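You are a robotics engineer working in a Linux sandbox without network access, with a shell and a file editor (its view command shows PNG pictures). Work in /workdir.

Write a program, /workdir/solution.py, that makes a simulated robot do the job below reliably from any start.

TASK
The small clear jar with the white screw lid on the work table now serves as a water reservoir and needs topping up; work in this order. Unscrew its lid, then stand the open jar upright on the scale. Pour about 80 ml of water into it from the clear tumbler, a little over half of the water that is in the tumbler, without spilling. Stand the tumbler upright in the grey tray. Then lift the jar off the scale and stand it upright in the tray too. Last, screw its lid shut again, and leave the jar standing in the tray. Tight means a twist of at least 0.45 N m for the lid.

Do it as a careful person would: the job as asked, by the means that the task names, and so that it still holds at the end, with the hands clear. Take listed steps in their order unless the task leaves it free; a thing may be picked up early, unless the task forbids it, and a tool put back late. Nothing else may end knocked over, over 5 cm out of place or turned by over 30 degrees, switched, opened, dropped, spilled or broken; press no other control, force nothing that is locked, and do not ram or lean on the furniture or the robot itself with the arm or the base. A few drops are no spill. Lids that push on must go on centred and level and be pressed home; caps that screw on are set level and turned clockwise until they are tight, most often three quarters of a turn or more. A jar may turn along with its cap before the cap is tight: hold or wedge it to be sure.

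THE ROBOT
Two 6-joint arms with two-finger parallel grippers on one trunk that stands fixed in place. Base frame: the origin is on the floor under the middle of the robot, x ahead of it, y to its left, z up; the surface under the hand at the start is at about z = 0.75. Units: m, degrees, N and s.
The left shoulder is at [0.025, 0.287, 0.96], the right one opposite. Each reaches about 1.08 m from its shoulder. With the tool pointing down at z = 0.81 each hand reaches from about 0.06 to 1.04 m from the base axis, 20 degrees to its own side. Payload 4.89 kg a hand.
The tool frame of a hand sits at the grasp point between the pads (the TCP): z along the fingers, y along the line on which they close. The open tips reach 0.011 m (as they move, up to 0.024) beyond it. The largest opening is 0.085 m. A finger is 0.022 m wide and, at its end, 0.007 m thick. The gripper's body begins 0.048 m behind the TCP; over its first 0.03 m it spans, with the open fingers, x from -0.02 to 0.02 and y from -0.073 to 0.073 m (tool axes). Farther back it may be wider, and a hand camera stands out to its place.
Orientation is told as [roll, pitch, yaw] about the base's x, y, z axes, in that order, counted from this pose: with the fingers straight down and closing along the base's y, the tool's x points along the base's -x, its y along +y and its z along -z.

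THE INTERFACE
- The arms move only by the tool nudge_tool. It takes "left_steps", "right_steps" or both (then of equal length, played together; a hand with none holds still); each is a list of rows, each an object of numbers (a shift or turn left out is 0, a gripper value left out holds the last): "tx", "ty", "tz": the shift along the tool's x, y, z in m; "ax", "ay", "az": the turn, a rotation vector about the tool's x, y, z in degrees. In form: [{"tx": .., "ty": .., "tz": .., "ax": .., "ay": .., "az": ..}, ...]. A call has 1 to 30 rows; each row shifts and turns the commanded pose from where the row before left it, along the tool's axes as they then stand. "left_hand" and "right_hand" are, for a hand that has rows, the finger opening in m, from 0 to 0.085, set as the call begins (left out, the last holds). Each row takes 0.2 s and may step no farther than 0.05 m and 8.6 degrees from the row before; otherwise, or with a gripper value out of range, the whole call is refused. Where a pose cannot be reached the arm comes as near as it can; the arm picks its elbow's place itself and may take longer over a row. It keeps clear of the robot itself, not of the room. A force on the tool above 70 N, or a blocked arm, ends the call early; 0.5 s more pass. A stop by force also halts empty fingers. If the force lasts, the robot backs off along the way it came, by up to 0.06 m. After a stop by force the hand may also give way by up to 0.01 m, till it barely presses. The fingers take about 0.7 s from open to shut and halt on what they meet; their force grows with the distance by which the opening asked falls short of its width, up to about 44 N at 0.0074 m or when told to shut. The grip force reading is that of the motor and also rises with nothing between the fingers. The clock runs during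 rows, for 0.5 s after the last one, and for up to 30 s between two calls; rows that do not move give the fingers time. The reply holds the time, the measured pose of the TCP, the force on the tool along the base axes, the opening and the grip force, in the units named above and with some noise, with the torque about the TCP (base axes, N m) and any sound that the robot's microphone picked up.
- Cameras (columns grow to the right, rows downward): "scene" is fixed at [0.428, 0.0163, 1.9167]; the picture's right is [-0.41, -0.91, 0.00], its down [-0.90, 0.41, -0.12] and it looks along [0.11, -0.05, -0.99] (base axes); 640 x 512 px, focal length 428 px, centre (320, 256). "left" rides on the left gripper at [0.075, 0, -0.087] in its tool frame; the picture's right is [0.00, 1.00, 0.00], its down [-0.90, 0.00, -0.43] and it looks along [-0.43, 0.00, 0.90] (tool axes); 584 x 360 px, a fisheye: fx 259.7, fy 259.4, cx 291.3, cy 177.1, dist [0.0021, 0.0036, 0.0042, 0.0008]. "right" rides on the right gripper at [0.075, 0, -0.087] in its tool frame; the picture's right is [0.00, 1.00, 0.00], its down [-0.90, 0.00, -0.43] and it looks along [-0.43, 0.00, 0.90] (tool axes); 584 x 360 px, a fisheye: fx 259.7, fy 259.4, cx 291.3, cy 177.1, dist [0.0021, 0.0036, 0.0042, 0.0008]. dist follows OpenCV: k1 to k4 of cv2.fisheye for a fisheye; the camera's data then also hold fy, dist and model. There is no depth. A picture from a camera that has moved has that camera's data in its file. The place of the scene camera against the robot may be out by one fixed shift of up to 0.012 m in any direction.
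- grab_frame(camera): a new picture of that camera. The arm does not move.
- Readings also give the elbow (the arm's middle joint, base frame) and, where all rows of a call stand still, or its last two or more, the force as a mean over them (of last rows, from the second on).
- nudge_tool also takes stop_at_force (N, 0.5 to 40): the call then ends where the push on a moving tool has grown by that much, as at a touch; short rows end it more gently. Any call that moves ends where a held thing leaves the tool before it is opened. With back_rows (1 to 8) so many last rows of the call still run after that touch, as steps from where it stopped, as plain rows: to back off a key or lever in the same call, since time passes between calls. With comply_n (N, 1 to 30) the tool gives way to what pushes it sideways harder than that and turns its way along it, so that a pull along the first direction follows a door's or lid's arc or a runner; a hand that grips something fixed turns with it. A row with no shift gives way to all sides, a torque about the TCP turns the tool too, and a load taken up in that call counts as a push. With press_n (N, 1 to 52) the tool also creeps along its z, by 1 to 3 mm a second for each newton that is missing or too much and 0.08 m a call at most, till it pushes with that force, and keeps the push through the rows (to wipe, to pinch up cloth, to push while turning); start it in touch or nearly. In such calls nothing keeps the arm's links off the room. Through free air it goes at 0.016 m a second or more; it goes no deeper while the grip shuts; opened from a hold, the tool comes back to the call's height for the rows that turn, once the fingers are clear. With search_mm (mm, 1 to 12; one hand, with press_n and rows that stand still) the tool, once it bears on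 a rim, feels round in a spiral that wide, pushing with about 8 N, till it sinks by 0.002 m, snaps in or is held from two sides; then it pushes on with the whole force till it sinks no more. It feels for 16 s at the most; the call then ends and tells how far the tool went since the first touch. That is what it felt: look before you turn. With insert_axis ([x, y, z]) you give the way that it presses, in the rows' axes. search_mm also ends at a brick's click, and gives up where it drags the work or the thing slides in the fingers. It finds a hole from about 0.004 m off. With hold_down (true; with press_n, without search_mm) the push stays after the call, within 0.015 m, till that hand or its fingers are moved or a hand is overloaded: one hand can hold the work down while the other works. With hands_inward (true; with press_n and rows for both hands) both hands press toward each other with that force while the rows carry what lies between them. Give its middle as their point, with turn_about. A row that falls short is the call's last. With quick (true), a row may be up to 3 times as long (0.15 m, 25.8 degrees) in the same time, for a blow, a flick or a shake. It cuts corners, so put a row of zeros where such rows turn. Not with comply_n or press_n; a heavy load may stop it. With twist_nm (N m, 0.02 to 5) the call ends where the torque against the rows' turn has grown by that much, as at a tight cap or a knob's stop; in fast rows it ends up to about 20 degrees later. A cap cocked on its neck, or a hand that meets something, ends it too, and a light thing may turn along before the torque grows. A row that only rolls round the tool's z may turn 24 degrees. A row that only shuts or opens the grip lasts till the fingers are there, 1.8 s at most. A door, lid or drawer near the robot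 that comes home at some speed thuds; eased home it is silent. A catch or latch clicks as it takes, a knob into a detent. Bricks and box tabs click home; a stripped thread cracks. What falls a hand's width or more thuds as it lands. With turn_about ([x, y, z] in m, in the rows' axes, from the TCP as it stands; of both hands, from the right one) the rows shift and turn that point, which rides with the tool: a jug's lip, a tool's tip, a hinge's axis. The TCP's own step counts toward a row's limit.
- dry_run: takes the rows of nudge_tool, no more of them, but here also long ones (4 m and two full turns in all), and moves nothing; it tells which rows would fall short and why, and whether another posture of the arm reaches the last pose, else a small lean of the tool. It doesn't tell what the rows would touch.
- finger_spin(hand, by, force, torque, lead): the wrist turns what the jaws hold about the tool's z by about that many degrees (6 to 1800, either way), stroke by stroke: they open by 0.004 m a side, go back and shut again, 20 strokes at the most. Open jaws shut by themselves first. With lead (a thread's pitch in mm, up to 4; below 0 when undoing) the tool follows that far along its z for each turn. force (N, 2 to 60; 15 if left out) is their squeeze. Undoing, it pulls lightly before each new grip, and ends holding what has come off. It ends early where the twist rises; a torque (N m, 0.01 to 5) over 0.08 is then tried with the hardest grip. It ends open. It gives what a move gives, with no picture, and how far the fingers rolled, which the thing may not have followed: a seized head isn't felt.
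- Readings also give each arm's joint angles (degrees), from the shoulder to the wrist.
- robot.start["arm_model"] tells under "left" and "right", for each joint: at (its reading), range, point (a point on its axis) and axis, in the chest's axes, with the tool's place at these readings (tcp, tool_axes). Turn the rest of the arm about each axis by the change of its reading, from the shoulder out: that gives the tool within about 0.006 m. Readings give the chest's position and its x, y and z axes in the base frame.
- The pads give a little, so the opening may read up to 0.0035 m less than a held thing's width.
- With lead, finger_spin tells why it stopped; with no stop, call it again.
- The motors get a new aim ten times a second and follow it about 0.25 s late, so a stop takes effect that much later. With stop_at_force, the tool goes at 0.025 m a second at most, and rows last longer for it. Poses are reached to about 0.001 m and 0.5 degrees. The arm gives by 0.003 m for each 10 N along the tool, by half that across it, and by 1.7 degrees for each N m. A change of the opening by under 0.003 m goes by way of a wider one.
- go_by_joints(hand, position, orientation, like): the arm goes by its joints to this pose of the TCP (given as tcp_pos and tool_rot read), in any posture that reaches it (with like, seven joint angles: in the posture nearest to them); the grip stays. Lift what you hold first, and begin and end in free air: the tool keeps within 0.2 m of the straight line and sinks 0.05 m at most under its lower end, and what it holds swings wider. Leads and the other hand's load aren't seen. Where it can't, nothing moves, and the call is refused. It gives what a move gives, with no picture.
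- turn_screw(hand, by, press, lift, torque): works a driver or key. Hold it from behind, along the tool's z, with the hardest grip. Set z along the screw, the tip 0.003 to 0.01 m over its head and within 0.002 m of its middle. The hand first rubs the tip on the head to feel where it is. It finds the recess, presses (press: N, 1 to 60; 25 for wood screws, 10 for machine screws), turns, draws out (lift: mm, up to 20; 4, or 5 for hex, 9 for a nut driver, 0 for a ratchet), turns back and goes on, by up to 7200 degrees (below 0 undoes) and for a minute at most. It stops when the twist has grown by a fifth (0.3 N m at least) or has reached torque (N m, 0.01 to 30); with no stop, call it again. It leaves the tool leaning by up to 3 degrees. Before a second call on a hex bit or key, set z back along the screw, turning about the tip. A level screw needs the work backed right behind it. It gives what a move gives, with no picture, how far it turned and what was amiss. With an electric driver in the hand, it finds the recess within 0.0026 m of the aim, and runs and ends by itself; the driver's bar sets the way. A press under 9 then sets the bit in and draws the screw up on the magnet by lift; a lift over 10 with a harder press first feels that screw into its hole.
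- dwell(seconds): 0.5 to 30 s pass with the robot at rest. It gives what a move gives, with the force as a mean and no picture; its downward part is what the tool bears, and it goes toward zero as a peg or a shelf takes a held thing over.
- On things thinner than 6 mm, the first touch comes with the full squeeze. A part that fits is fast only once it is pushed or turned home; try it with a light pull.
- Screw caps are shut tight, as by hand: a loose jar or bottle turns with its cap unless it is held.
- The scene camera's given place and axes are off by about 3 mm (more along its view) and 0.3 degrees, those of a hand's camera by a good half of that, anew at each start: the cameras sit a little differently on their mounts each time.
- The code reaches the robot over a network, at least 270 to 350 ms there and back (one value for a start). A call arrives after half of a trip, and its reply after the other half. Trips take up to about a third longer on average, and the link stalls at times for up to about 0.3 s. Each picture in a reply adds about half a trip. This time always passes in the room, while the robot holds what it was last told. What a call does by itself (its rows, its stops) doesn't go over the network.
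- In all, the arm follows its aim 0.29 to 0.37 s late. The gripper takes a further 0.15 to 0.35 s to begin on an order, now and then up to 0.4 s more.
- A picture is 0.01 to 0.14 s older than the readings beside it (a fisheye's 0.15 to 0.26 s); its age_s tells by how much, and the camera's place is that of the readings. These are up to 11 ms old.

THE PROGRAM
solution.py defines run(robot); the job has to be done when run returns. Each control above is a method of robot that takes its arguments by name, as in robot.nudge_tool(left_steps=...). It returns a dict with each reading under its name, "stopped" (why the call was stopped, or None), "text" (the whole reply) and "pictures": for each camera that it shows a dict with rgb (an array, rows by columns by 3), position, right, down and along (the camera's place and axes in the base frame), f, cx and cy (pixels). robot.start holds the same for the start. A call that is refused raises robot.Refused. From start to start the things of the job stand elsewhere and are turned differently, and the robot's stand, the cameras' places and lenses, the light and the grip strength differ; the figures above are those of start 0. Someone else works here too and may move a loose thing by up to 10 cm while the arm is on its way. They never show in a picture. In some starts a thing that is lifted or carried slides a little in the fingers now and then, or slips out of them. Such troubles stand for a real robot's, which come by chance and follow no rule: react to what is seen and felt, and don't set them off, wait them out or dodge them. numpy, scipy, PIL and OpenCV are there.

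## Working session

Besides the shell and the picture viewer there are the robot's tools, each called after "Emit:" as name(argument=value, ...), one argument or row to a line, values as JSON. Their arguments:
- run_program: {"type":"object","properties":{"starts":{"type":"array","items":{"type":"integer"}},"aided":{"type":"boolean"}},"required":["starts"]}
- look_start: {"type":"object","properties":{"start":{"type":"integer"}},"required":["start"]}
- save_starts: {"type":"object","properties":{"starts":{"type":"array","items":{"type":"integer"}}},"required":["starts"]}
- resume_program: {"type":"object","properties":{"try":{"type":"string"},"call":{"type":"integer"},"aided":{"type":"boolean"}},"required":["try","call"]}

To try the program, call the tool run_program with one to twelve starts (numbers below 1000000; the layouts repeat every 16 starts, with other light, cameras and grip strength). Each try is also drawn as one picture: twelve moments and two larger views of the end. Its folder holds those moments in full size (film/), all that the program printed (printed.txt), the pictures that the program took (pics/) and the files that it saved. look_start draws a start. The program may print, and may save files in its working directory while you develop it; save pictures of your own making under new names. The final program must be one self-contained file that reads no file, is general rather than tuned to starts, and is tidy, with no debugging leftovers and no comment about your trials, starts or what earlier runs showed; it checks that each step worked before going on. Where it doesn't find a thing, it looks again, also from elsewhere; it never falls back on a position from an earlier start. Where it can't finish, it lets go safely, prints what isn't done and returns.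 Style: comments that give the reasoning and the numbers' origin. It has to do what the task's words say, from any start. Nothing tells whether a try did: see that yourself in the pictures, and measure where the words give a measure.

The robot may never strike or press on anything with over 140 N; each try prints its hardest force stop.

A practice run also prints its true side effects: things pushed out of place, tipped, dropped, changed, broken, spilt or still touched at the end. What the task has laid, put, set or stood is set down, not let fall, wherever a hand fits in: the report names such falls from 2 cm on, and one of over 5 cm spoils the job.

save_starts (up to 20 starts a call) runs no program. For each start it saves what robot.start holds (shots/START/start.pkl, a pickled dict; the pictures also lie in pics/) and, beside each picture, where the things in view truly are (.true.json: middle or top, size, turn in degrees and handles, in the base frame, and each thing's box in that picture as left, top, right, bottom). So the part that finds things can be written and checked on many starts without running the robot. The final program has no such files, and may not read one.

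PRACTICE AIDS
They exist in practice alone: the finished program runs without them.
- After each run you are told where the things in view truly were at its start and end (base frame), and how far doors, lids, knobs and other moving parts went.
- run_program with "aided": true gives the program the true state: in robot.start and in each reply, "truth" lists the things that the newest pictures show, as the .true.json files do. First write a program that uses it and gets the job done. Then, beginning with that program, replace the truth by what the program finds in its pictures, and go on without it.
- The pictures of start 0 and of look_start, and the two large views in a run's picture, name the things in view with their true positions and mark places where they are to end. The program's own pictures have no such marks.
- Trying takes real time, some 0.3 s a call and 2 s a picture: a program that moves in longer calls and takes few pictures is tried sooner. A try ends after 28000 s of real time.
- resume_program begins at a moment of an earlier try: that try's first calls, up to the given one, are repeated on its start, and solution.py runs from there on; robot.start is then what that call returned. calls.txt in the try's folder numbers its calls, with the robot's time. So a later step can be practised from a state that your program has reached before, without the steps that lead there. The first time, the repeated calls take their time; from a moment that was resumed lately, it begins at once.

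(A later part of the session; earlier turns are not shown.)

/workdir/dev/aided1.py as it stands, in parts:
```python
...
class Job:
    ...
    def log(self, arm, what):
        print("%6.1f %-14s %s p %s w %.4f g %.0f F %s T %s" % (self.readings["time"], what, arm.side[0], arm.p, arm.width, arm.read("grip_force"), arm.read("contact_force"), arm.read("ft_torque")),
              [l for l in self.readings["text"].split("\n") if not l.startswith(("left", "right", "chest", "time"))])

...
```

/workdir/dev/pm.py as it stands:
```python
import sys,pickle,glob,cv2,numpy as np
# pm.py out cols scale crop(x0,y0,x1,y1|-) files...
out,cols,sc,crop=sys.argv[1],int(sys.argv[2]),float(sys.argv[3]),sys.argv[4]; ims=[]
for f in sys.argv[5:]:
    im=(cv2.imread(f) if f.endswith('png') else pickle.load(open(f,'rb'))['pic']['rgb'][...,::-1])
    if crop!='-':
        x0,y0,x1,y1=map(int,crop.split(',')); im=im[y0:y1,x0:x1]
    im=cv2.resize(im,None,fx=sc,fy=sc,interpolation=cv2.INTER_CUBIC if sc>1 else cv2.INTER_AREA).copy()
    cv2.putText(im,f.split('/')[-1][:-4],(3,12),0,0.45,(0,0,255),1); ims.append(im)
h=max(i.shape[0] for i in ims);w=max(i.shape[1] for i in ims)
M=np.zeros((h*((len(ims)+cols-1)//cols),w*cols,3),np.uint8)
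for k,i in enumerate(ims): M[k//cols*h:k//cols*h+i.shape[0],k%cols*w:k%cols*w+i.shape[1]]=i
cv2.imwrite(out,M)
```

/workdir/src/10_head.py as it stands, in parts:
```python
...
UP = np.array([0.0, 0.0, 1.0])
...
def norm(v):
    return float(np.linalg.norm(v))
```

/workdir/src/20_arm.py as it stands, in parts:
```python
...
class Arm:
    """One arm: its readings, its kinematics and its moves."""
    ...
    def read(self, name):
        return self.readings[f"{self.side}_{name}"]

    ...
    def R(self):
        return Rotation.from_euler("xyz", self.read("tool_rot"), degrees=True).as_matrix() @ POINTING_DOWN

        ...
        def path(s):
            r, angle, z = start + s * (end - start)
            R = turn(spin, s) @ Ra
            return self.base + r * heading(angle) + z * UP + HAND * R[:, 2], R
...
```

View /workdir/dev/m0.png

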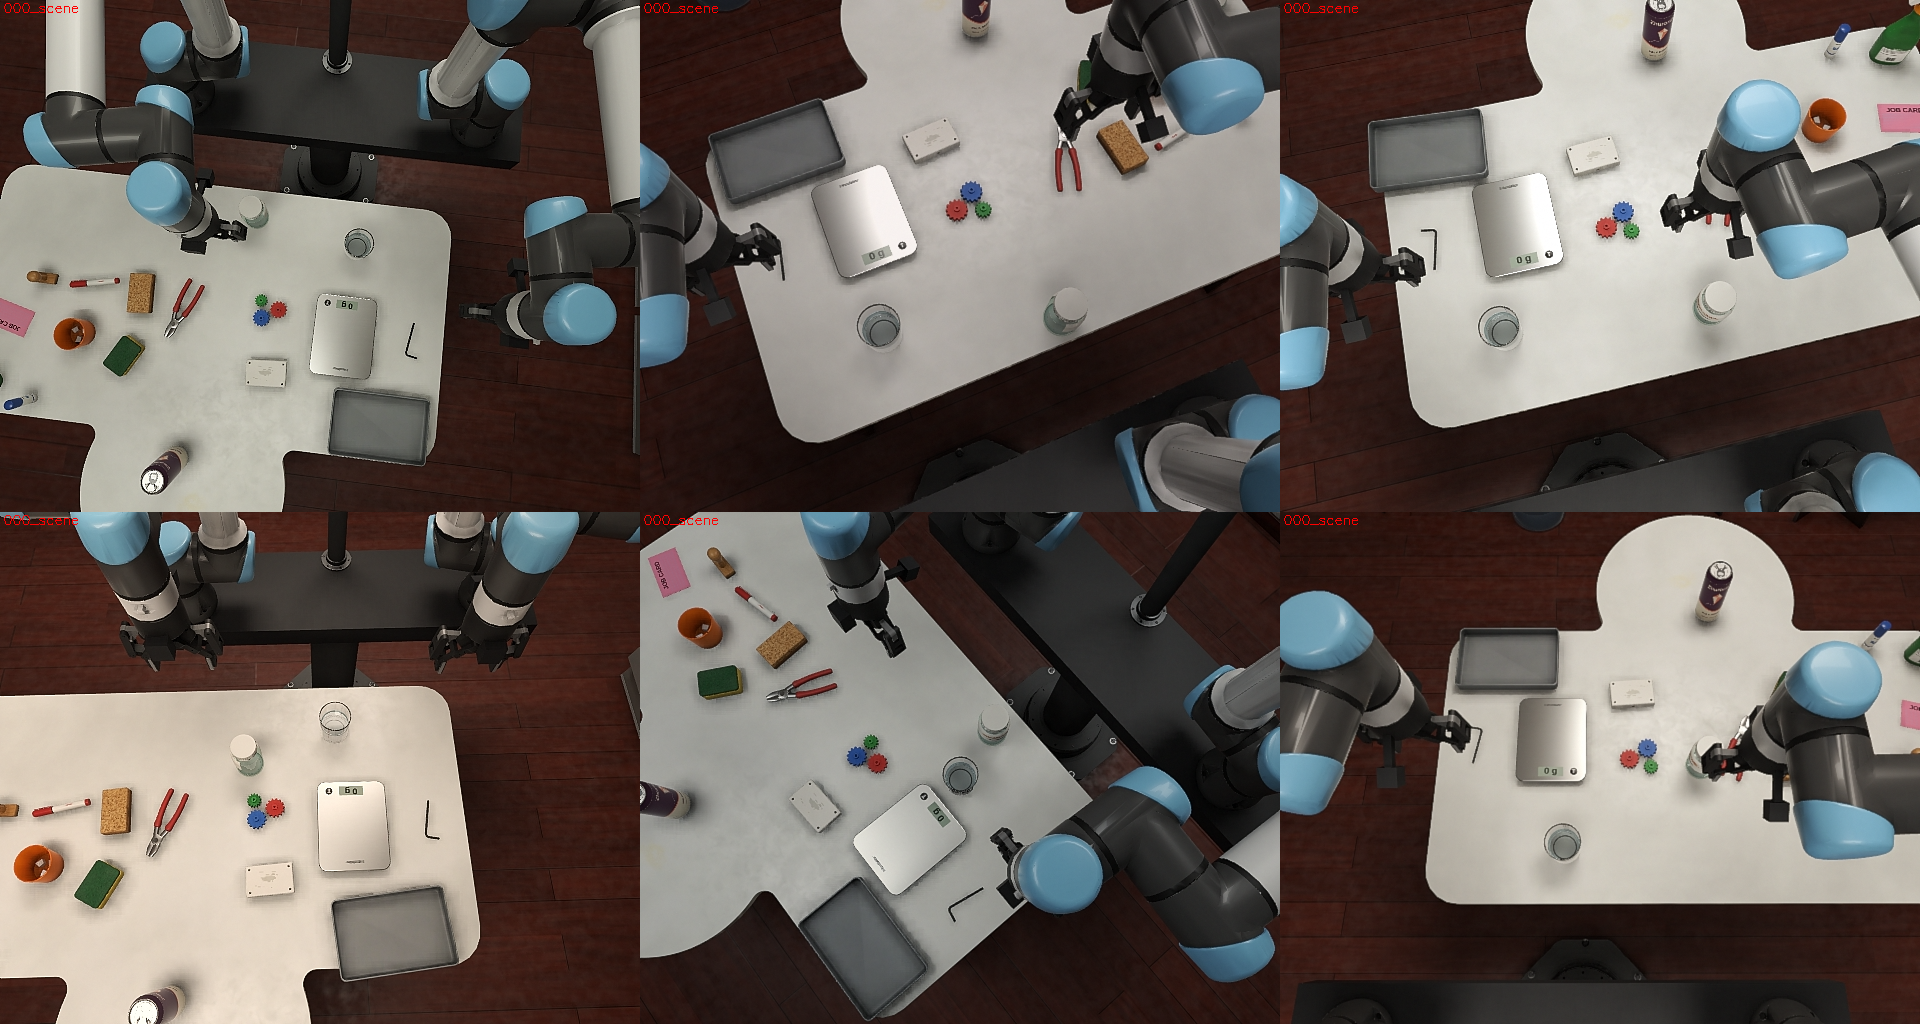

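View /workdir/dev/m1.png

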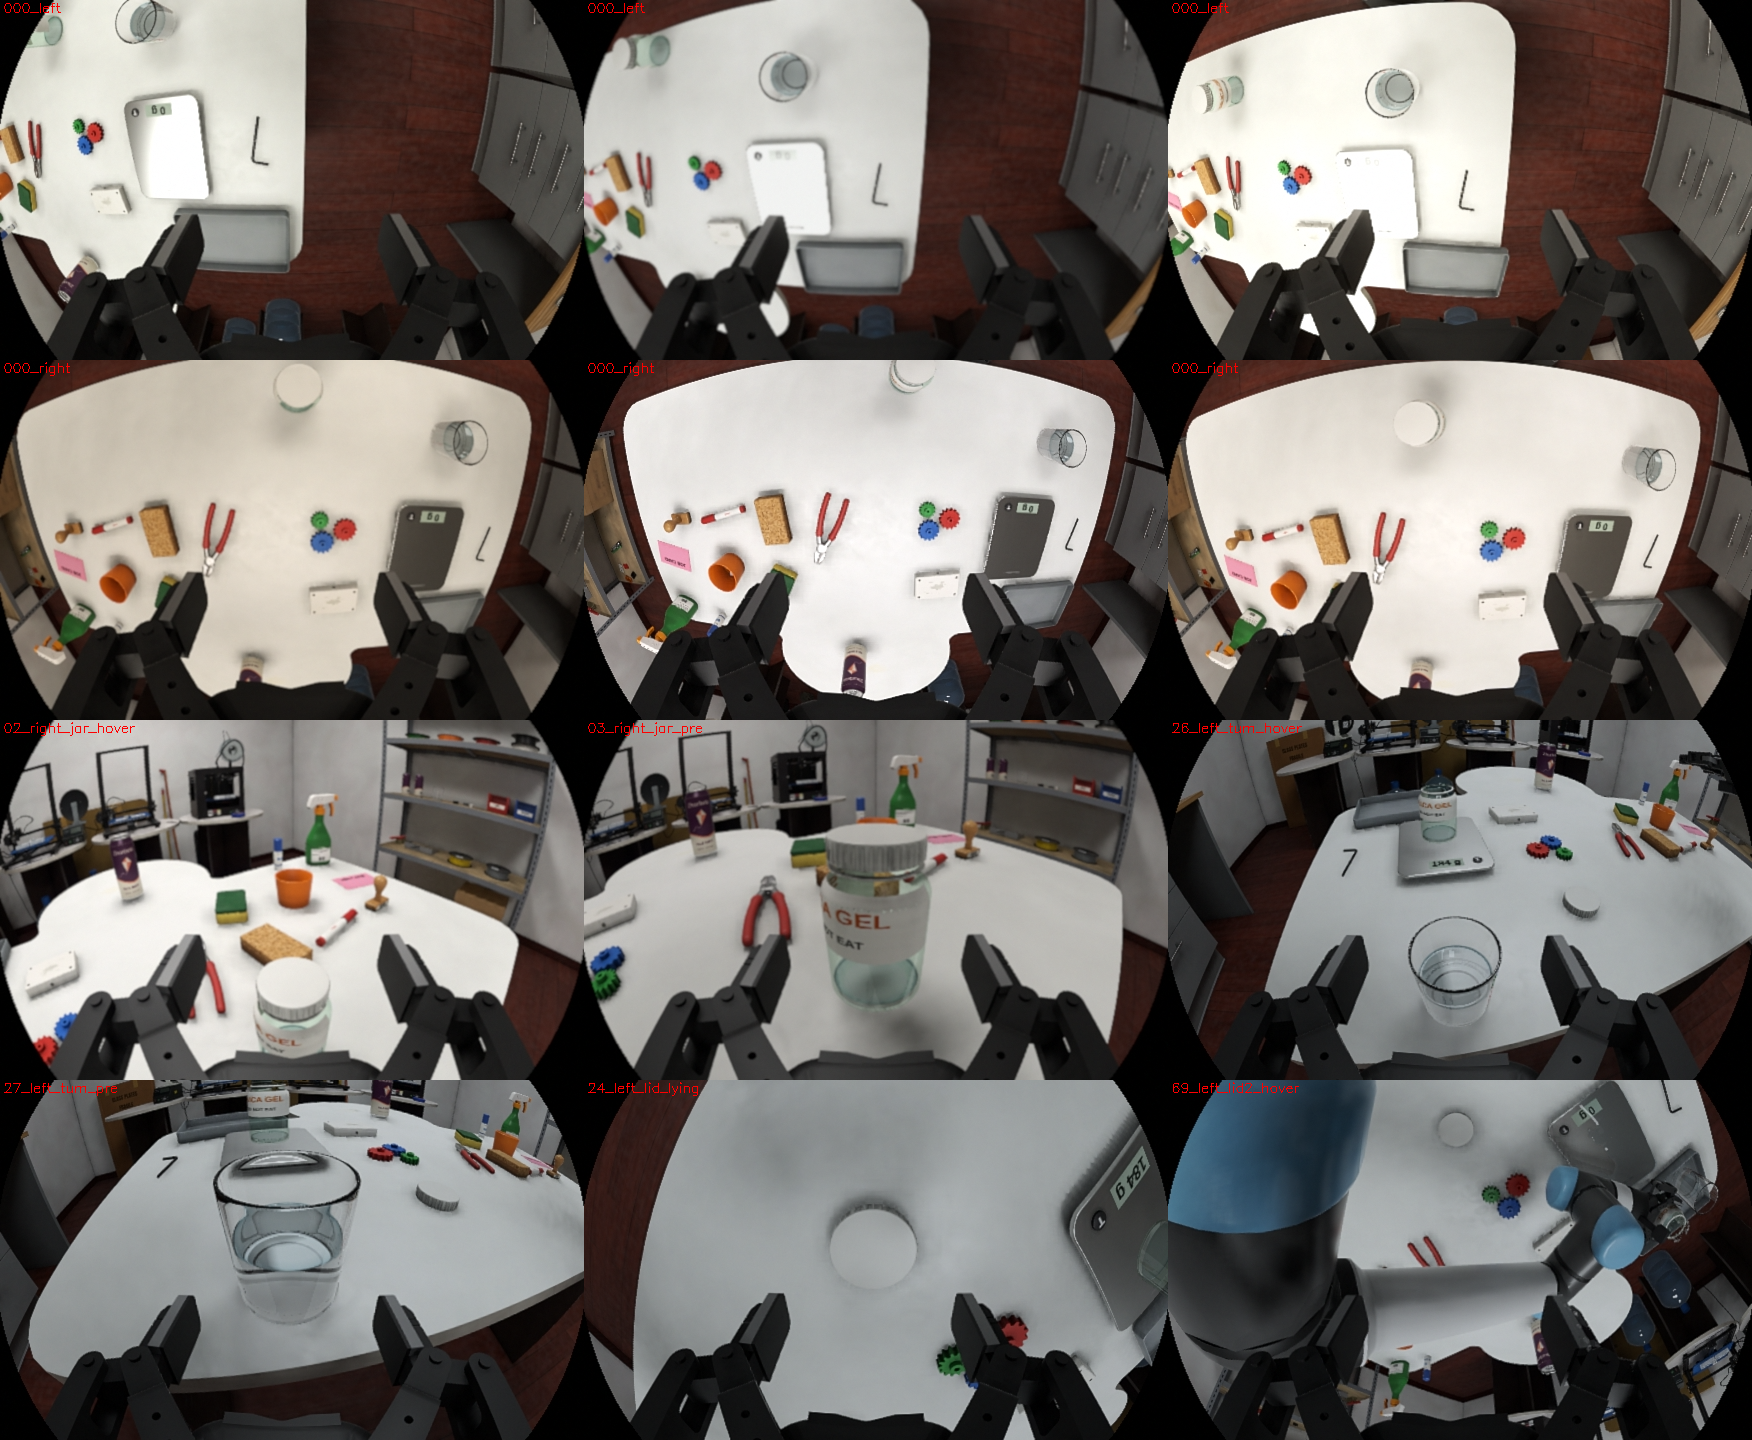

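```bash
cd /workdir; cat > dev/data.py <<'E'
import pickle,glob,json,numpy as np
def shots():
    for d in sorted(glob.glob('/workdir/shots/*'),key=lambda s:int(s.split('/')[-1])):
        s=pickle.load(open(d+'/start.pkl','rb')); T={}
        for f in glob.glob(d+'/pics/*.true.json'):
            j=json.load(open(f))
            for t in (j if isinstance(j,list) else j['things']): T[t['name']]=t
        yield d.split('/')[-1],s,T
def snap(pat):
    f=glob.glob('/workdir/runs/'+pat+'*.pkl')[0]; d=pickle.load(open(f,'rb')); return d['pic'],{t['name']:t for t in d['truth']},d['readings']
E
python3 - <<'E'
import sys;sys.path.insert(0,'/workdir/dev')
from data import *
n,s,T=next(shots())
print({k:(v if k!='rgb' else v.shape) for k,v in s['pictures']['left'].items()})
for t in T.values(): print(t)
E
python3 dev/pm.py dev/m0.png 3 2.6 170,70,410,320 runs/006_start0/{03,05,18,27,29,66}*.pkl
```

```text
{'position': array([0.4638, 0.1546, 1.2003]), 'right': array([-7.e-04,  1.e+00,  8.e-04]), 'down': array([9.026e-01, 2.000e-04, 4.305e-01]), 'along': array([ 0.4305,  0.001 , -0.9026]), 'f': 259.7, 'cx': 291.3, 'cy': 177.1, 'fy': 259.4, 'dist': array([0.0021, 0.0036, 0.0042, 0.0008]), 'model': 'fisheye', 'age_s': 0.234, 'rgb': (360, 584, 3)}
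{'name': 'silica gel jar', 'centre': [0.506, -0.427, 0.809], 'size': [0.072, 0.072, 0.118], 'yaw': 172.0, 'tilt': 0, 'foot_top_z': [0.75, 0.868], 'box': [9, 95, 59, 142]}
{'name': 'kitchen scale pan', 'top': [0.728, 0.06, 0.768], 'size': [0.146, 0.14], 'yaw': -90.0}
{'name': 'tumbler', 'centre': [0.385, 0.084, 0.796], 'size': [0.08, 0.078, 0.092], 'yaw': 74.0, 'tilt': 0, 'foot_top_z': [0.75, 0.842], 'box': [203, -22, 270, 42]}
{'name': 'print tray', 'top': [0.937, 0.137, 0.753], 'size': [0.244, 0.154], 'yaw': -86.0, 'box': [222, 244, 339, 304]}
{'name': 'lid', 'centre': [0.506, -0.427, 0.864], 'size': [0.061, 0.061, 0.015], 'yaw': 172.0, 'tilt': 0, 'foot_top_z': [0.856, 0.871], 'box': [1, 108, 25, 144]}
{'name': 'kitchen scale tare button', 'centre': [0.624, 0.005, 0.769], 'handles': [[0.624, 0.005, 0.771]], 'moves': 'slides', 'axis': [0.0, 0.0, -1.0], 'now': -0.0, 'shut_open': [0.0, 0.002], 'box': [203, 151, 212, 160]}
{'name': 'kitchen scale', 'centre': [0.71, 0.06, 0.759], 'size': [0.17, 0.22, 0.018], 'yaw': -90.0, 'tilt': 0, 'foot_top_z': [0.75, 0.768], 'box': [193, 140, 286, 241]}
{'name': 'hex key', 'centre': [0.7, 0.26, 0.752], 'size': [0.095, 0.036, 0.005], 'yaw': -10.0, 'tilt': 0, 'foot_top_z': [0.75, 0.755], 'handles': [[0.688, 0.247, 0.752]], 'box': [330, 164, 347, 210]}
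{'name': 'pliers', 'centre': [0.688, -0.407, 0.758], 'size': [0.173, 0.04, 0.016], 'yaw': -20.0, 'tilt': 1, 'foot_top_z': [0.748, 0.767], 'handles': [[0.653, -0.386, 0.757]], 'box': [61, 149, 78, 212]}
{'name': 'sanding block', 'centre': [0.66, -0.52, 0.765], 'size': [0.11, 0.062, 0.03], 'yaw': 5.0, 'tilt': 0, 'foot_top_z': [0.75, 0.78], 'box': [25, 151, 57, 195]}
{'name': 'printed gear', 'centre': [0.64, -0.182, 0.759], 'size': [0.036, 0.035, 0.018], 'yaw': -56.0, 'tilt': 0, 'foot_top_z': [0.75, 0.768], 'box': [122, 154, 138, 172]}
```

View /workdir/dev/m0.png

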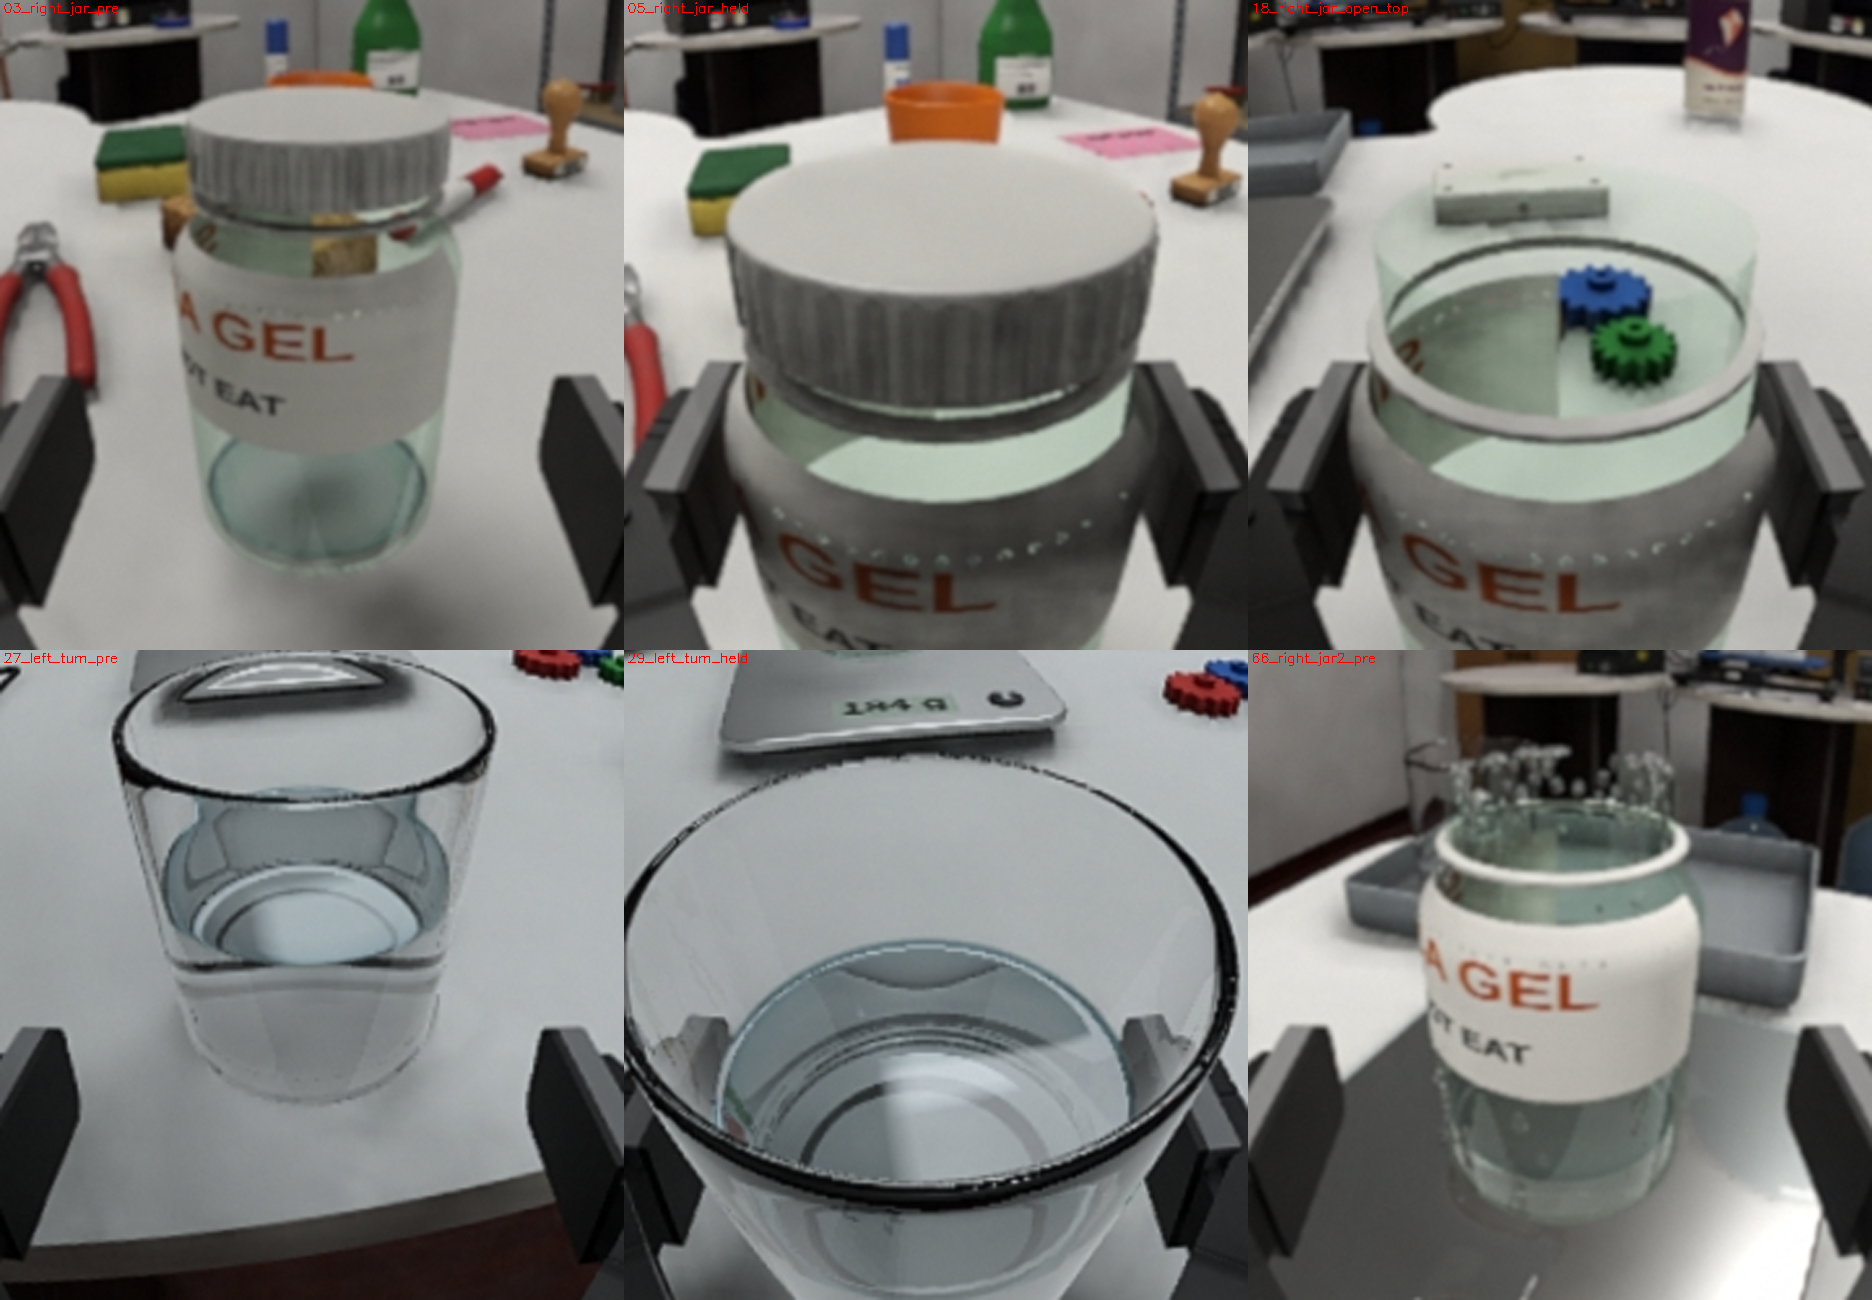

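```bash
cd /workdir; cat > src/30_sight.py <<'E'

# ----------------------------------------------------------------------------------------------------------------
# Sight. The things are clear or white on a white table, so they are found by their outlines: a model's edges are
# projected into the picture, and the pose wins at which the picture has edges that run the same way.
# ----------------------------------------------------------------------------------------------------------------

class View:
    """A picture with its camera, and the strength and direction of its edges."""

    def __init__(self, picture, shift=np.zeros(3)):
        self.picture = picture
        self.axes = np.array([picture[k] for k in ("right", "down", "along")], float)
        self.eye = np.array(picture["position"], float) + shift @ self.axes
        # On a log scale an edge counts the same in light and in shade; the 30 keeps the grain of dark parts down.
        smooth = cv2.GaussianBlur(np.log(picture["rgb"].astype(np.float32) + 30), (0, 0), 0.7)
        gx, gy = (cv2.Sobel(smooth, cv2.CV_32F, a, 1 - a) / 8 for a in (1, 0))
        energy = (gx * gx + gy * gy).sum(2)
        grain = np.median(energy[picture["rgb"].mean(2) > 0.7 * np.percentile(picture["rgb"], 90)])
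        # The direction is kept as a doubled angle, so that light-on-dark and dark-on-light count alike, and each
        # edge is scaled to the strongest one next to it, so that a faint one counts as much as a bold one.
        scale = cv2.dilate(energy, np.ones((5, 5))) + 3 * grain + 2e-5
        self.edges = np.dstack([(gx * gx - gy * gy).sum(2), 2 * (gx * gy).sum(2)]) / scale[..., None]
        self.blurred = {}

    def pixels(self, points):
        """Column and row of points in the base frame, counted from the middle of the first pixel."""
        c = self.picture
        x, y, z = np.moveaxis((points - self.eye) @ self.axes.T, -1, 0)
        if c.get("model") == "fisheye":
            r = np.hypot(x, y) + 1e-9
            angle = np.minimum(np.arctan2(r, z), 1.5)
            gain = angle * np.polyval(np.r_[c["dist"][::-1], 1], angle * angle) / r
        else:
            gain = 1 / z
        return c["cx"] - 0.5 + c["f"] * gain * x, c["cy"] - 0.5 + c.get("fy", c["f"]) * gain * y

    def agreement(self, points, tangents, thickness, blur):
        """For each model point, -1 to 1: how well an edge in the picture runs along its tangent. A point on a
        rod of some thickness looks for an edge at both sides of it."""
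        if blur not in self.blurred:
            self.blurred[blur] = cv2.GaussianBlur(self.edges, (0, 0), blur) * np.float32(np.hypot(1, blur / 1.1))
        u, v = self.pixels(points)
        u2, v2 = self.pixels(points + 0.001 * tangents)
        length = np.hypot(u2 - u, v2 - v) + 1e-9
        nx, ny = (v2 - v) / length, (u - u2) / length
        aside = thickness * self.picture["f"] / np.linalg.norm(points - self.eye, axis=-1)
        field = cv2.remap(self.blurred[blur], np.float32(u + aside * nx), np.float32(v + aside * ny), cv2.INTER_LINEAR)
        return field[..., 0] * (nx * nx - ny * ny) + field[..., 1] * 2 * nx * ny
E
cat > dev/lib.py <<'E'
import sys,glob
for f in sorted(glob.glob('/workdir/src/[1-3]*.py')): exec(compile(open(f).read(),f,'exec'))
from data import *
np.set_printoptions(precision=4,suppress=True,linewidth=160)
E
cat > dev/c1.py <<'E'
from lib import *
# mean picture in the tool's plane y=+-0.0425 and x=0.011
acc={}
for n,s,T in shots():
    for side in ('left','right'):
        a=Arm(None,s,side); v=View(s['pictures'][side]); g=np.float32(s['pictures'][side]['rgb'].mean(2))
        if n=='0': print(side,(v.eye-a.p)@a.R, v.axes@a.R)
        print(n,side,v.picture['f'],v.picture['cx'],v.picture['cy'],np.round((v.eye-a.p)@a.R,4),end=' | ')
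        X,Y=np.meshgrid(np.linspace(-0.09,0.09,901),np.linspace(0.03,-0.05,401))
        P=a.p+np.stack([0*X+0.011,X,Y],-1)@a.R.T
        u,w=v.pixels(P); acc.setdefault('top',[]).append(cv2.remap(g,np.float32(u),np.float32(w),1))
    print()
m=np.median(acc['top'],0); M=np.vstack([m,acc['top'][1],acc['top'][3]]); M=cv2.cvtColor(np.uint8(np.sqrt(M/255)*255),cv2.COLOR_GRAY2BGR)
M=cv2.resize(M,None,fx=1.5,fy=1.5)
for y in (-0.05,-0.0425,0.0425,0.05): M[:,int((y+0.09)*7500)]=(0,0,255)
for k in range(3):
  for z in (0.011,-0.027): M[int((0.03-z)*7500+k*601.5)]=(0,255,0)
cv2.imwrite('m0.png',M)
E
cd dev; python3 c1.py
```

```text
left [ 0.0749  0.     -0.0871] [[ 0.0007  1.     -0.0008]
 [-0.9026  0.0002 -0.4305]
 [-0.4305  0.001   0.9026]]
0 left 259.7 291.3 177.1 [ 0.0749  0.     -0.0871] | right [ 0.0741 -0.0002 -0.0873] [[ 0.0002  1.     -0.0012]
 [-0.9025 -0.0003 -0.4306]
 [-0.4306  0.0011  0.9025]]
0 right 259.7 291.3 177.1 [ 0.0741 -0.0002 -0.0873] | 
1 left 259.7 291.3 177.1 [ 0.0751  0.     -0.0867] | 1 right 259.7 291.3 177.1 [ 0.0766 -0.0006 -0.0873] | 
2 left 259.7 291.3 177.1 [ 0.0752 -0.0001 -0.0872] | 2 right 259.7 291.3 177.1 [ 0.0754 -0.001  -0.0872] | 
3 left 259.7 291.3 177.1 [ 0.0751  0.0002 -0.0872] | 3 right 259.7 291.3 177.1 [ 0.0745  0.0007 -0.0873] | 
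4 left 259.7 291.3 177.1 [ 0.0751  0.     -0.0868] | 4 right 259.7 291.3 177.1 [ 0.0764  0.0004 -0.0874] | 
5 left 259.7 291.3 177.1 [ 0.0751 -0.0001 -0.0869] | 5 right 259.7 291.3 177.1 [ 0.0763 -0.0001 -0.0872] | 
6 left 259.7 291.3 177.1 [ 0.0753  0.0003 -0.0871] | 6 right 259.7 291.3 177.1 [ 0.0747 -0.0012 -0.0874] | 
7 left 259.7 291.3 177.1 [ 0.075   0.0002 -0.0868] | 7 right 259.7 291.3 177.1 [ 0.0755  0.0008 -0.0873] | 
8 left 259.7 291.3 177.1 [ 0.0752  0.0002 -0.0869] | 8 right 259.7 291.3 177.1 [ 0.0752  0.001  -0.0873] | 
9 left 259.7 291.3 177.1 [ 0.0755  0.     -0.0868] | 9 right 259.7 291.3 177.1 [ 0.0765  0.0002 -0.0874] | 
10 left 259.7 291.3 177.1 [ 0.0749  0.     -0.0873] | 10 right 259.7 291.3 177.1 [ 0.0753 -0.0009 -0.0873] | 
11 left 259.7 291.3 177.1 [ 0.0752  0.0002 -0.0871] | 11 right 259.7 291.3 177.1 [ 0.0742  0.0002 -0.087 ] | 
12 left 259.7 291.3 177.1 [ 0.0753  0.0001 -0.0869] | 12 right 259.7 291.3 177.1 [ 0.0751  0.0009 -0.0872] | 
13 left 259.7 291.3 177.1 [ 0.0755  0.0003 -0.0872] | 13 right 259.7 291.3 177.1 [ 0.0749  0.0013 -0.0871] | 
14 left 259.7 291.3 177.1 [ 0.0753  0.0002 -0.0867] | 14 right 259.7 291.3 177.1 [ 0.0748  0.0016 -0.087 ] | 
15 left 259.7 291.3 177.1 [ 0.0751  0.0002 -0.087 ] | 15 right 259.7 291.3 177.1 [ 0.0741  0.0009 -0.0874] | 
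```

View /workdir/dev/m0.png

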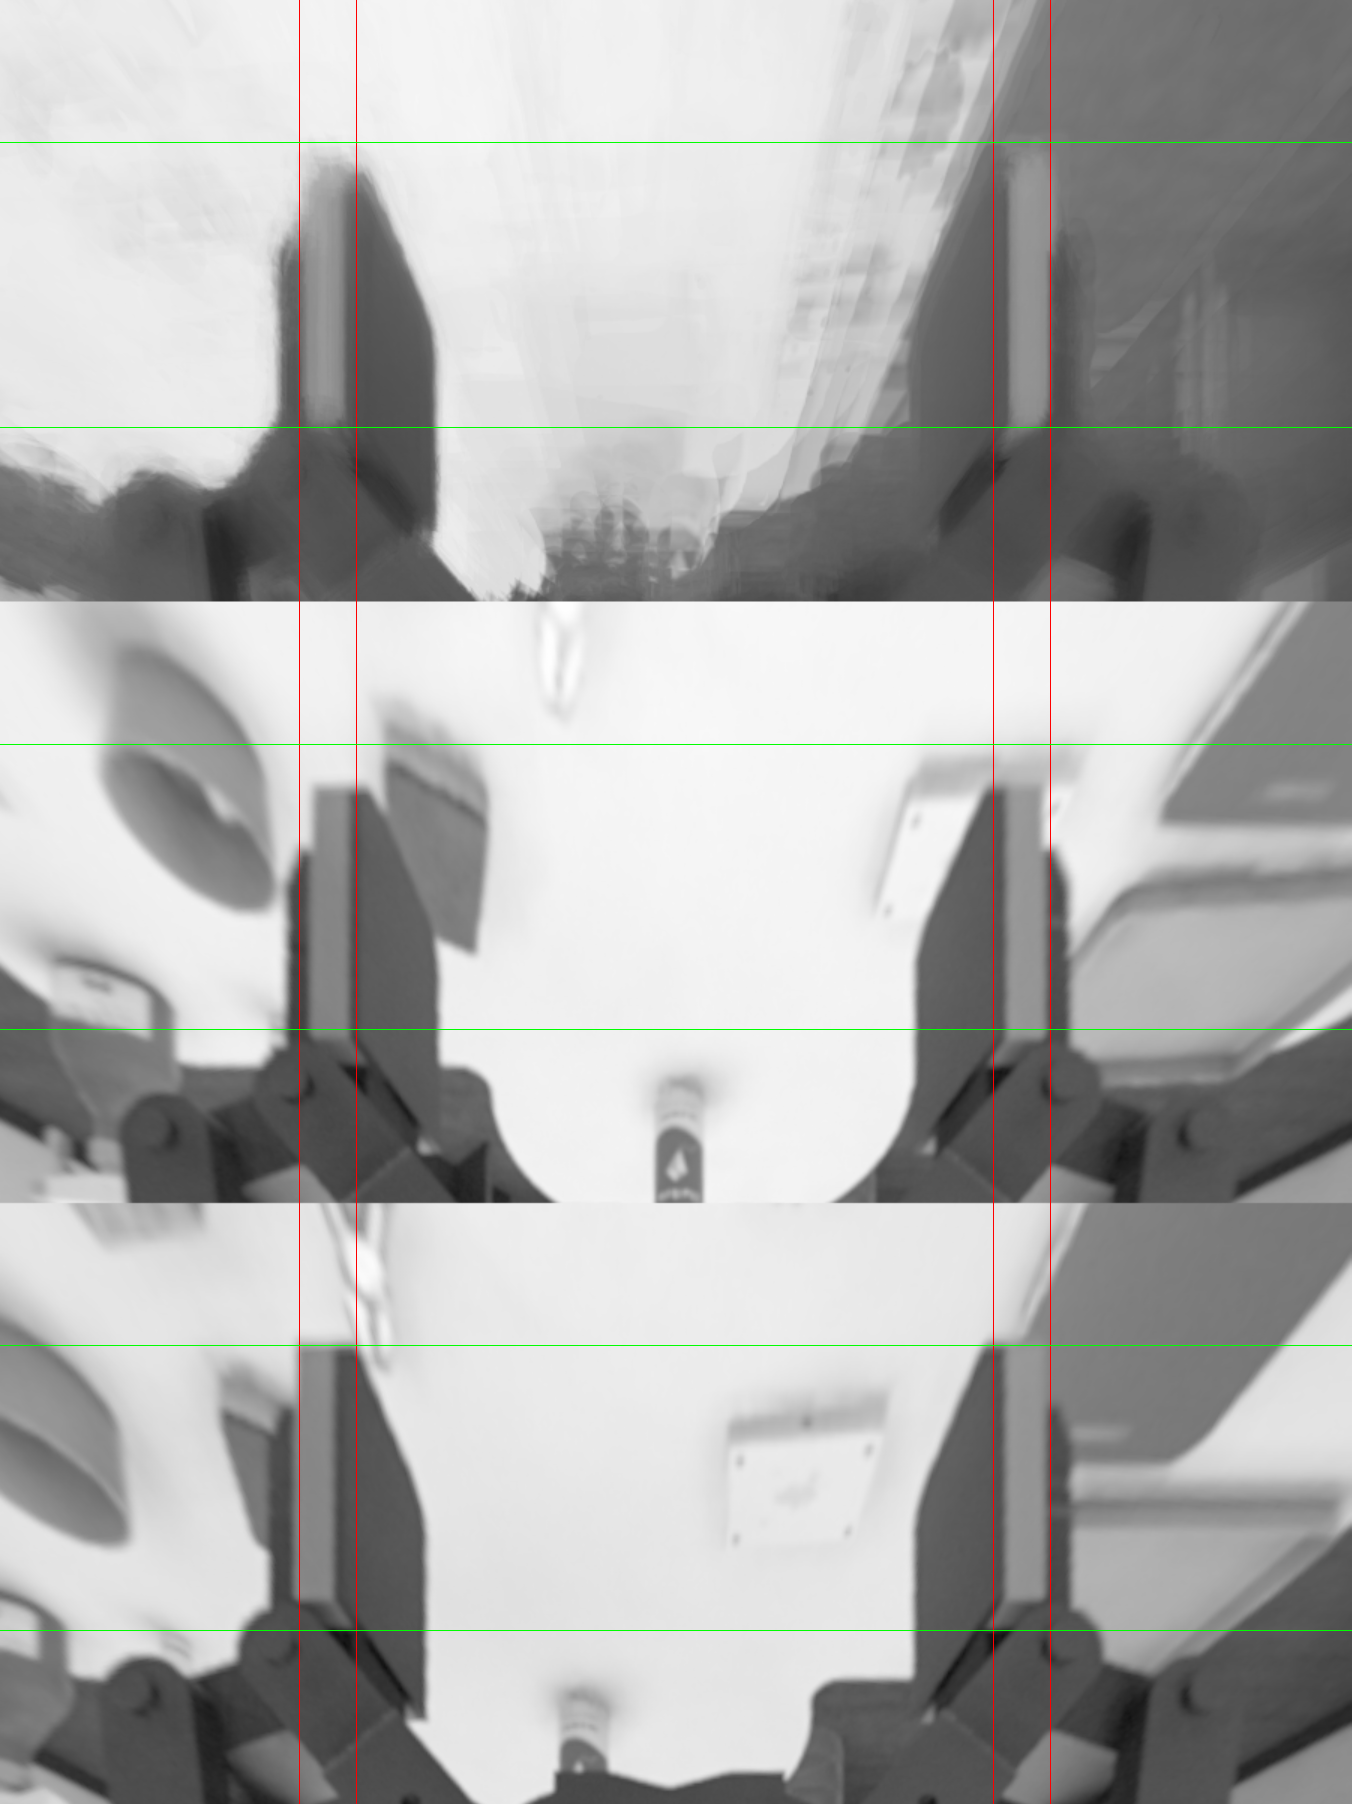

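```bash
cd /workdir; cat > dev/c2.py <<'E'
from lib import *
for f in sorted(glob.glob('../runs/006_start0/*.pkl'))[:30:2]:
    d=pickle.load(open(f,'rb')); side=f.split('_')[2]
    if side=='scene': continue
    a=Arm(None,d['readings'],side); print(f[19:],(np.array(d['pic']['position'])-a.p)@a.R)
def line(a,b,n): 
    a,b=np.array(a,float),np.array(b,float); return np.c_[np.linspace(a,b,n),np.tile((b-a)/norm(b-a),(n,1))]
def model(q):
    yi,yo,yl,zs,zt=q; L=[]
    for s in (1,-1):
        L+=[line([.011,s*yi,-.022],[.011,s*yi,.004],8),line([.011,s*yo,-.022],[.011,s*yo,.004],8),line([-.011,s*yl,-.02],[-.011,s*yl,.003],8),
            line([.008,s*.0425,zs],[-.008,s*.0425,zs],10),line([.011,s*.0435,zt],[.011,s*.0485,zt],6)]
    return np.vstack(L)
V=[(n,side,Arm(None,s,side),View(s['pictures'][side])) for n,s,T in shots() for side in ('left','right')]
def sc(a,v,m,sh,blur):
    P=a.p+m[None,:,:3]@a.R.T-(sh@v.axes)[:,None]; return v.agreement(P,m[:,3:]@a.R.T,0,blur).mean(1)
q=np.array([.0442,.0497,.0425,.009,.0085])
G=np.stack(np.meshgrid(*[np.arange(-6,6.1,1)*.001]*3),-1).reshape(-1,3)
for it in range(4):
    m=model(q); S=[];B=[]
    for n,side,a,v in V:
        sh=G[sc(a,v,m,G,1.5).argmax()]
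        r=optimize.minimize(lambda x:-sc(a,v,m,x[None]*.001,.8)[0],sh*1000,method='Nelder-Mead',options=dict(initial_simplex=sh*1000+np.vstack([np.zeros(3),np.eye(3)*.5]),xatol=.02,fatol=1e-4))
        S.append(r.x*.001);B.append(-r.fun)
    S=np.array(S); print('mean',S.mean(0)*1000,'sd',S.std(0)*1000,'score',np.min(B),np.mean(B))
    S0=S-S.mean(0)
    r=optimize.minimize(lambda x:-np.mean([sc(a,v,model(x*.001),sh[None],.8)[0] for (n,side,a,v),sh in zip(V,S0)]),q*1000,method='Powell',options=dict(xtol=.02,ftol=1e-3)); q=r.x*.001; print(q*1000,r.fun)
for (n,side,a,v),sh,b in zip(V,S,B): print(n,side,sh*1000,round(b,2), (v.eye+sh@v.axes-a.p)@a.R*1000)
E
cd dev; time python3 c2.py
```

```text
03_right_jar_pre.pkl [ 0.0751 -0.0002 -0.0864]
05_right_jar_held.pkl [ 0.075  -0.0003 -0.0864]
07_right_jar_down.pkl [ 0.0753  0.0004 -0.0863]
09_left_lid_open.pkl [ 0.0751  0.0003 -0.0869]
11_right_stroke.pkl [ 0.0754  0.0001 -0.0865]
13_right_stroke.pkl [ 0.0748  0.0001 -0.0865]
15_right_stroke.pkl [ 0.075   0.0003 -0.0862]
17_left_lid_off.pkl [ 0.0747  0.0001 -0.0873]
19_left_jar_open_top.pkl [ 0.075   0.0002 -0.0866]
21_right_released.pkl [ 0.0751  0.0008 -0.0868]
23_left_lid_carried.pkl [ 0.0753  0.0003 -0.0869]
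27_left_tum_pre.pkl [ 0.075  -0.     -0.0874]
29_left_tum_held.pkl [ 0.0748 -0.0003 -0.0876]
mean [-0.0441  0.2176  0.1128] sd [0.908  1.0661 1.9804] score 0.5435434612797703 0.6136753551903874
[44.4623 49.765  43.1612  9.5993  7.8044] -0.694762466451905
mean [-0.0222 -0.0021 -0.0032] sd [0.9049 1.0902 2.025 ] score 0.6175878527713394 0.7016700522376159
[44.4644 49.7589 43.1664  9.5986  7.7722] -0.7008831176636507
mean [-0.0217  0.0051 -0.0136] sd [0.9021 1.0845 2.0198] score 0.6179564899197679 0.7017550060549731
[44.4708 49.7599 43.1674  9.5973  7.7576] -0.7009223211787589
mean [-0.022   0.0037 -0.0313] sd [0.898  1.0879 2.0268] score 0.6181052248064148 0.7018032500661686
[44.463  49.751  43.1632  9.6173  7.7457] -0.7009199511194983
0 left [ 2.4548 -0.3558  1.2877] 0.66 [ 74.6685   2.456  -85.7865]
0 right [-0.3169 -1.223   0.4146] 0.7 [ 75.0252  -0.5161 -86.3988]
1 left [0.1769 0.6097 2.0344] 0.69 [ 73.6737   0.1775 -85.1267]
1 right [ 0.8058  1.6256 -2.4143] 0.74 [ 76.1724   0.2059 -90.1792]
2 left [ 0.7081 -0.622  -0.5224] 0.75 [ 75.9866   0.6075 -87.4049]
2 right [0.7011 1.1999 2.3643] 0.62 [ 73.3029  -0.2981 -85.5783]
3 left [ 1.0065  1.6912 -3.427 ] 0.71 [ 75.0455   1.2096 -91.0205]
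3 right [0.017  0.1946 0.1349] 0.7 [ 74.2663   0.7167 -87.2618]
4 left [ 1.6573 -0.6073  2.3703] 0.71 [ 74.6271   1.6514 -84.395 ]
4 right [ 0.5342 -0.4203  0.0249] 0.69 [ 76.7684   0.9338 -87.1952]
5 left [-0.1043  1.1634 -3.0637] 0.73 [ 75.371   -0.2041 -90.1659]
5 right [ 0.5    -0.3107  3.0786] 0.68 [ 75.254    0.3994 -84.288 ]
6 left [-1.1829  0.1476 -2.2076] 0.71 [ 76.1151  -0.8838 -89.1565]
6 right [-0.4575 -1.7367  1.8725] 0.73 [ 75.463   -1.6569 -84.9627]
7 left [-0.1953  1.0208 -0.9209] 0.75 [ 74.4731   0.0046 -88.0698]
7 right [-0.9287 -1.6879 -2.0414] 0.64 [ 77.9028  -0.1212 -88.421 ]
8 left [-1.1035 -0.0988  1.3148] 0.68 [ 74.722   -0.9019 -85.6698]
8 right [-0.9365 -0.9084  3.266 ] 0.71 [ 74.6126   0.0674 -83.9603]
9 left [-0.6318 -0.352  -1.5294] 0.73 [ 76.4752  -0.6317 -88.0297]
9 right [0.4565 1.1612 2.289 ] 0.69 [ 74.4678   0.6549 -85.8318]
10 left [ 0.352  -0.7592 -3.9612] 0.69 [ 77.2952   0.3577 -90.5444]
10 right [ 0.5729 -1.003  -0.6415] 0.69 [ 76.481   -0.3257 -87.4452]
11 left [-1.403   2.0444 -1.3325] 0.74 [ 73.9278  -1.2027 -89.1828]
11 right [ 0.7997 -1.5733  2.3814] 0.67 [ 74.5946   0.9486 -84.172 ]
12 left [-1.4064  0.9042 -2.7887] 0.72 [ 75.6803  -1.3067 -89.8065]
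12 right [-0.1959 -0.1474 -0.54  ] 0.7 [ 75.4648   0.7042 -87.6246]
13 left [-0.0447  0.8176 -0.1724] 0.71 [ 74.8355   0.2556 -87.7067]
13 right [-1.0107  1.5737  1.2549] 0.75 [ 72.9406   0.2876 -86.6433]
14 left [ 0.0049  0.6735 -2.3678] 0.68 [ 75.7117   0.207  -89.1269]
14 right [ 0.3554 -1.0162  2.2513] 0.69 [ 74.7974   1.9043 -84.5583]
15 left [-0.4493  0.0049  0.557 ] 0.73 [ 74.8555  -0.2491 -86.4993]
15 right [-1.4413 -1.8904  0.0324] 0.67 [ 75.7908  -0.5426 -86.5559]
real	0m41.267s
user	0m39.330s
sys	0m2.351s
```

```bash
cd /workdir; python3 - <<'E'
s=open('src/30_sight.py').read()
s=s.replace("def __init__(self, picture, shift=np.zeros(3)):","def __init__(self, picture, eye=None):")
s=s.replace("""np.array(picture["position"], float) + shift @ self.axes""","""np.array(picture["position"] if eye is None else eye, float)""")
s+='''

def arc(radius, height, count, span=360.0, middle=0.0, thickness=0.0):
    """Part of a level circle on a vessel, angle 0 facing the camera. Rows: radius, height, angle, side, thickness."""
    angles = middle + span * ((np.arange(count) + 0.5) / count - 0.5)
    return np.array([[radius, height, np.radians(a), 0, thickness] for a in angles])


def walls(low, high, count):
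    """The two silhouette lines of a vessel, between two (radius, height)."""
    return np.array([[r, h, 0, side, 0] for r, h in np.linspace(low, high, count) for side in (1, -1)])


def match_vessel(view, model, feet, axes=UP, blur=0.8, each=False):
    """The mean agreement of a round thing's model with the picture, for many places of its foot."""
    radius, height, angle, side, thickness = model.T
    axes = np.broadcast_to(axes, feet.shape)
    toward = view.eye - feet
    toward -= axes * (toward * axes).sum(1, keepdims=True)
    distance = np.linalg.norm(toward, axis=1, keepdims=True) + 1e-9
    u, w, axes = (toward / distance)[:, None], np.cross(axes, toward / distance)[:, None], axes[:, None]
    angle = (angle + side * np.arccos(np.minimum(radius / distance, 1)))[..., None]
    points = feet[:, None] + radius[:, None] * (np.cos(angle) * u + np.sin(angle) * w) + height[:, None] * axes
    tangents = np.where(side[:, None] == 0, np.cos(angle) * w - np.sin(angle) * u, axes)
    a = view.agreement(points, tangents, thickness, blur)
    return a if each else a.mean(1)


def grid(*ranges):
    return np.stack(np.meshgrid(*ranges, indexing="ij"), -1).reshape(-1, len(ranges))


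def climb(score, start, steps, halvings=5):
    """Go uphill from start over a star of neighbours, halving the steps at each top. Returns the top and its score."""
    star = grid(*[[0, -1, 1]] * len(start)) * steps
    for _ in range(halvings):
        for _ in range(8):
            scores = score(start + star)
            start = start + star[scores.argmax()]
            if scores.argmax() == 0:
                break
        star = star / 2
    return start, float(scores.max())
'''
open('src/30_sight.py','w').write(s)
E
cat >> dev/lib.py <<'E'
MOUNT0=dict(left=np.array([.0747,.0025,-.0858]),right=np.array([.0750,-.0005,-.0864]))
def view0(pat):
    pic,T,r=snap(pat); side='left' if '_left_' in glob.glob('/workdir/runs/'+pat+'*.pkl')[0] else 'right'
    a=Arm(None,r,side); return View(pic,a.p+a.R@MOUNT0[side]),T,a
def foot(T,n): return np.array(T[n]['centre'][:2]+[T[n]['foot_top_z'][0]])
J='silica gel jar'
E
cat > dev/c3.py <<'E'
from lib import *
sets=[(J,['006*/02','006*/03','006*/04','006*/05']),(J,['006*/18','006*/21','006*/22','006*/66','006*/19','008*/01']),('tumbler',['006*/26','006*/27','006*/28','006*/29'])]
rows=[]
for name,pats in sets:
    row=[]
    for mid in (0,180,90):
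        R=np.arange(0.02,0.0445,0.00025);H=np.arange(0.126,-0.004,-0.00025); acc=0
        for p in pats:
            v,T,a=view0(p); f=foot(T,name)[None]; out=[]
            for r in R:
                if mid==90: m=np.vstack([walls((r,h-.004),(r,h+.004),6) for h in H])
                else: m=np.vstack([arc(r,h,12,140,mid) for h in H])
                out.append(match_vessel(v,m,f,each=True).reshape(len(H),12).mean(1))
            acc=acc+np.array(out).T/len(pats)
        im=cv2.applyColorMap(np.uint8(np.clip(acc*1.6,0,1)*255),cv2.COLORMAP_INFERNO); im=cv2.resize(im,None,fx=2,fy=2)
        for r in (.025,.03,.035,.04): im[::8,int((r-.02)*8000)+1]=255
        for h in np.arange(0,.125,.01): im[int((.126-h)*8000)+1,::8]=255; cv2.putText(im,'%d'%round(h*1000),(0,int((.126-h)*8000)),0,.4,(255,255,255))
        row.append(np.pad(im,((0,0),(0,8),(0,0)),constant_values=128))
    rows.append(np.hstack(row))
cv2.imwrite('m0.png',np.hstack(rows))
E
cd dev; time python3 c3.py
```

```text
real	3m25.472s
user	3m25.032s
sys	0m0.363s
```

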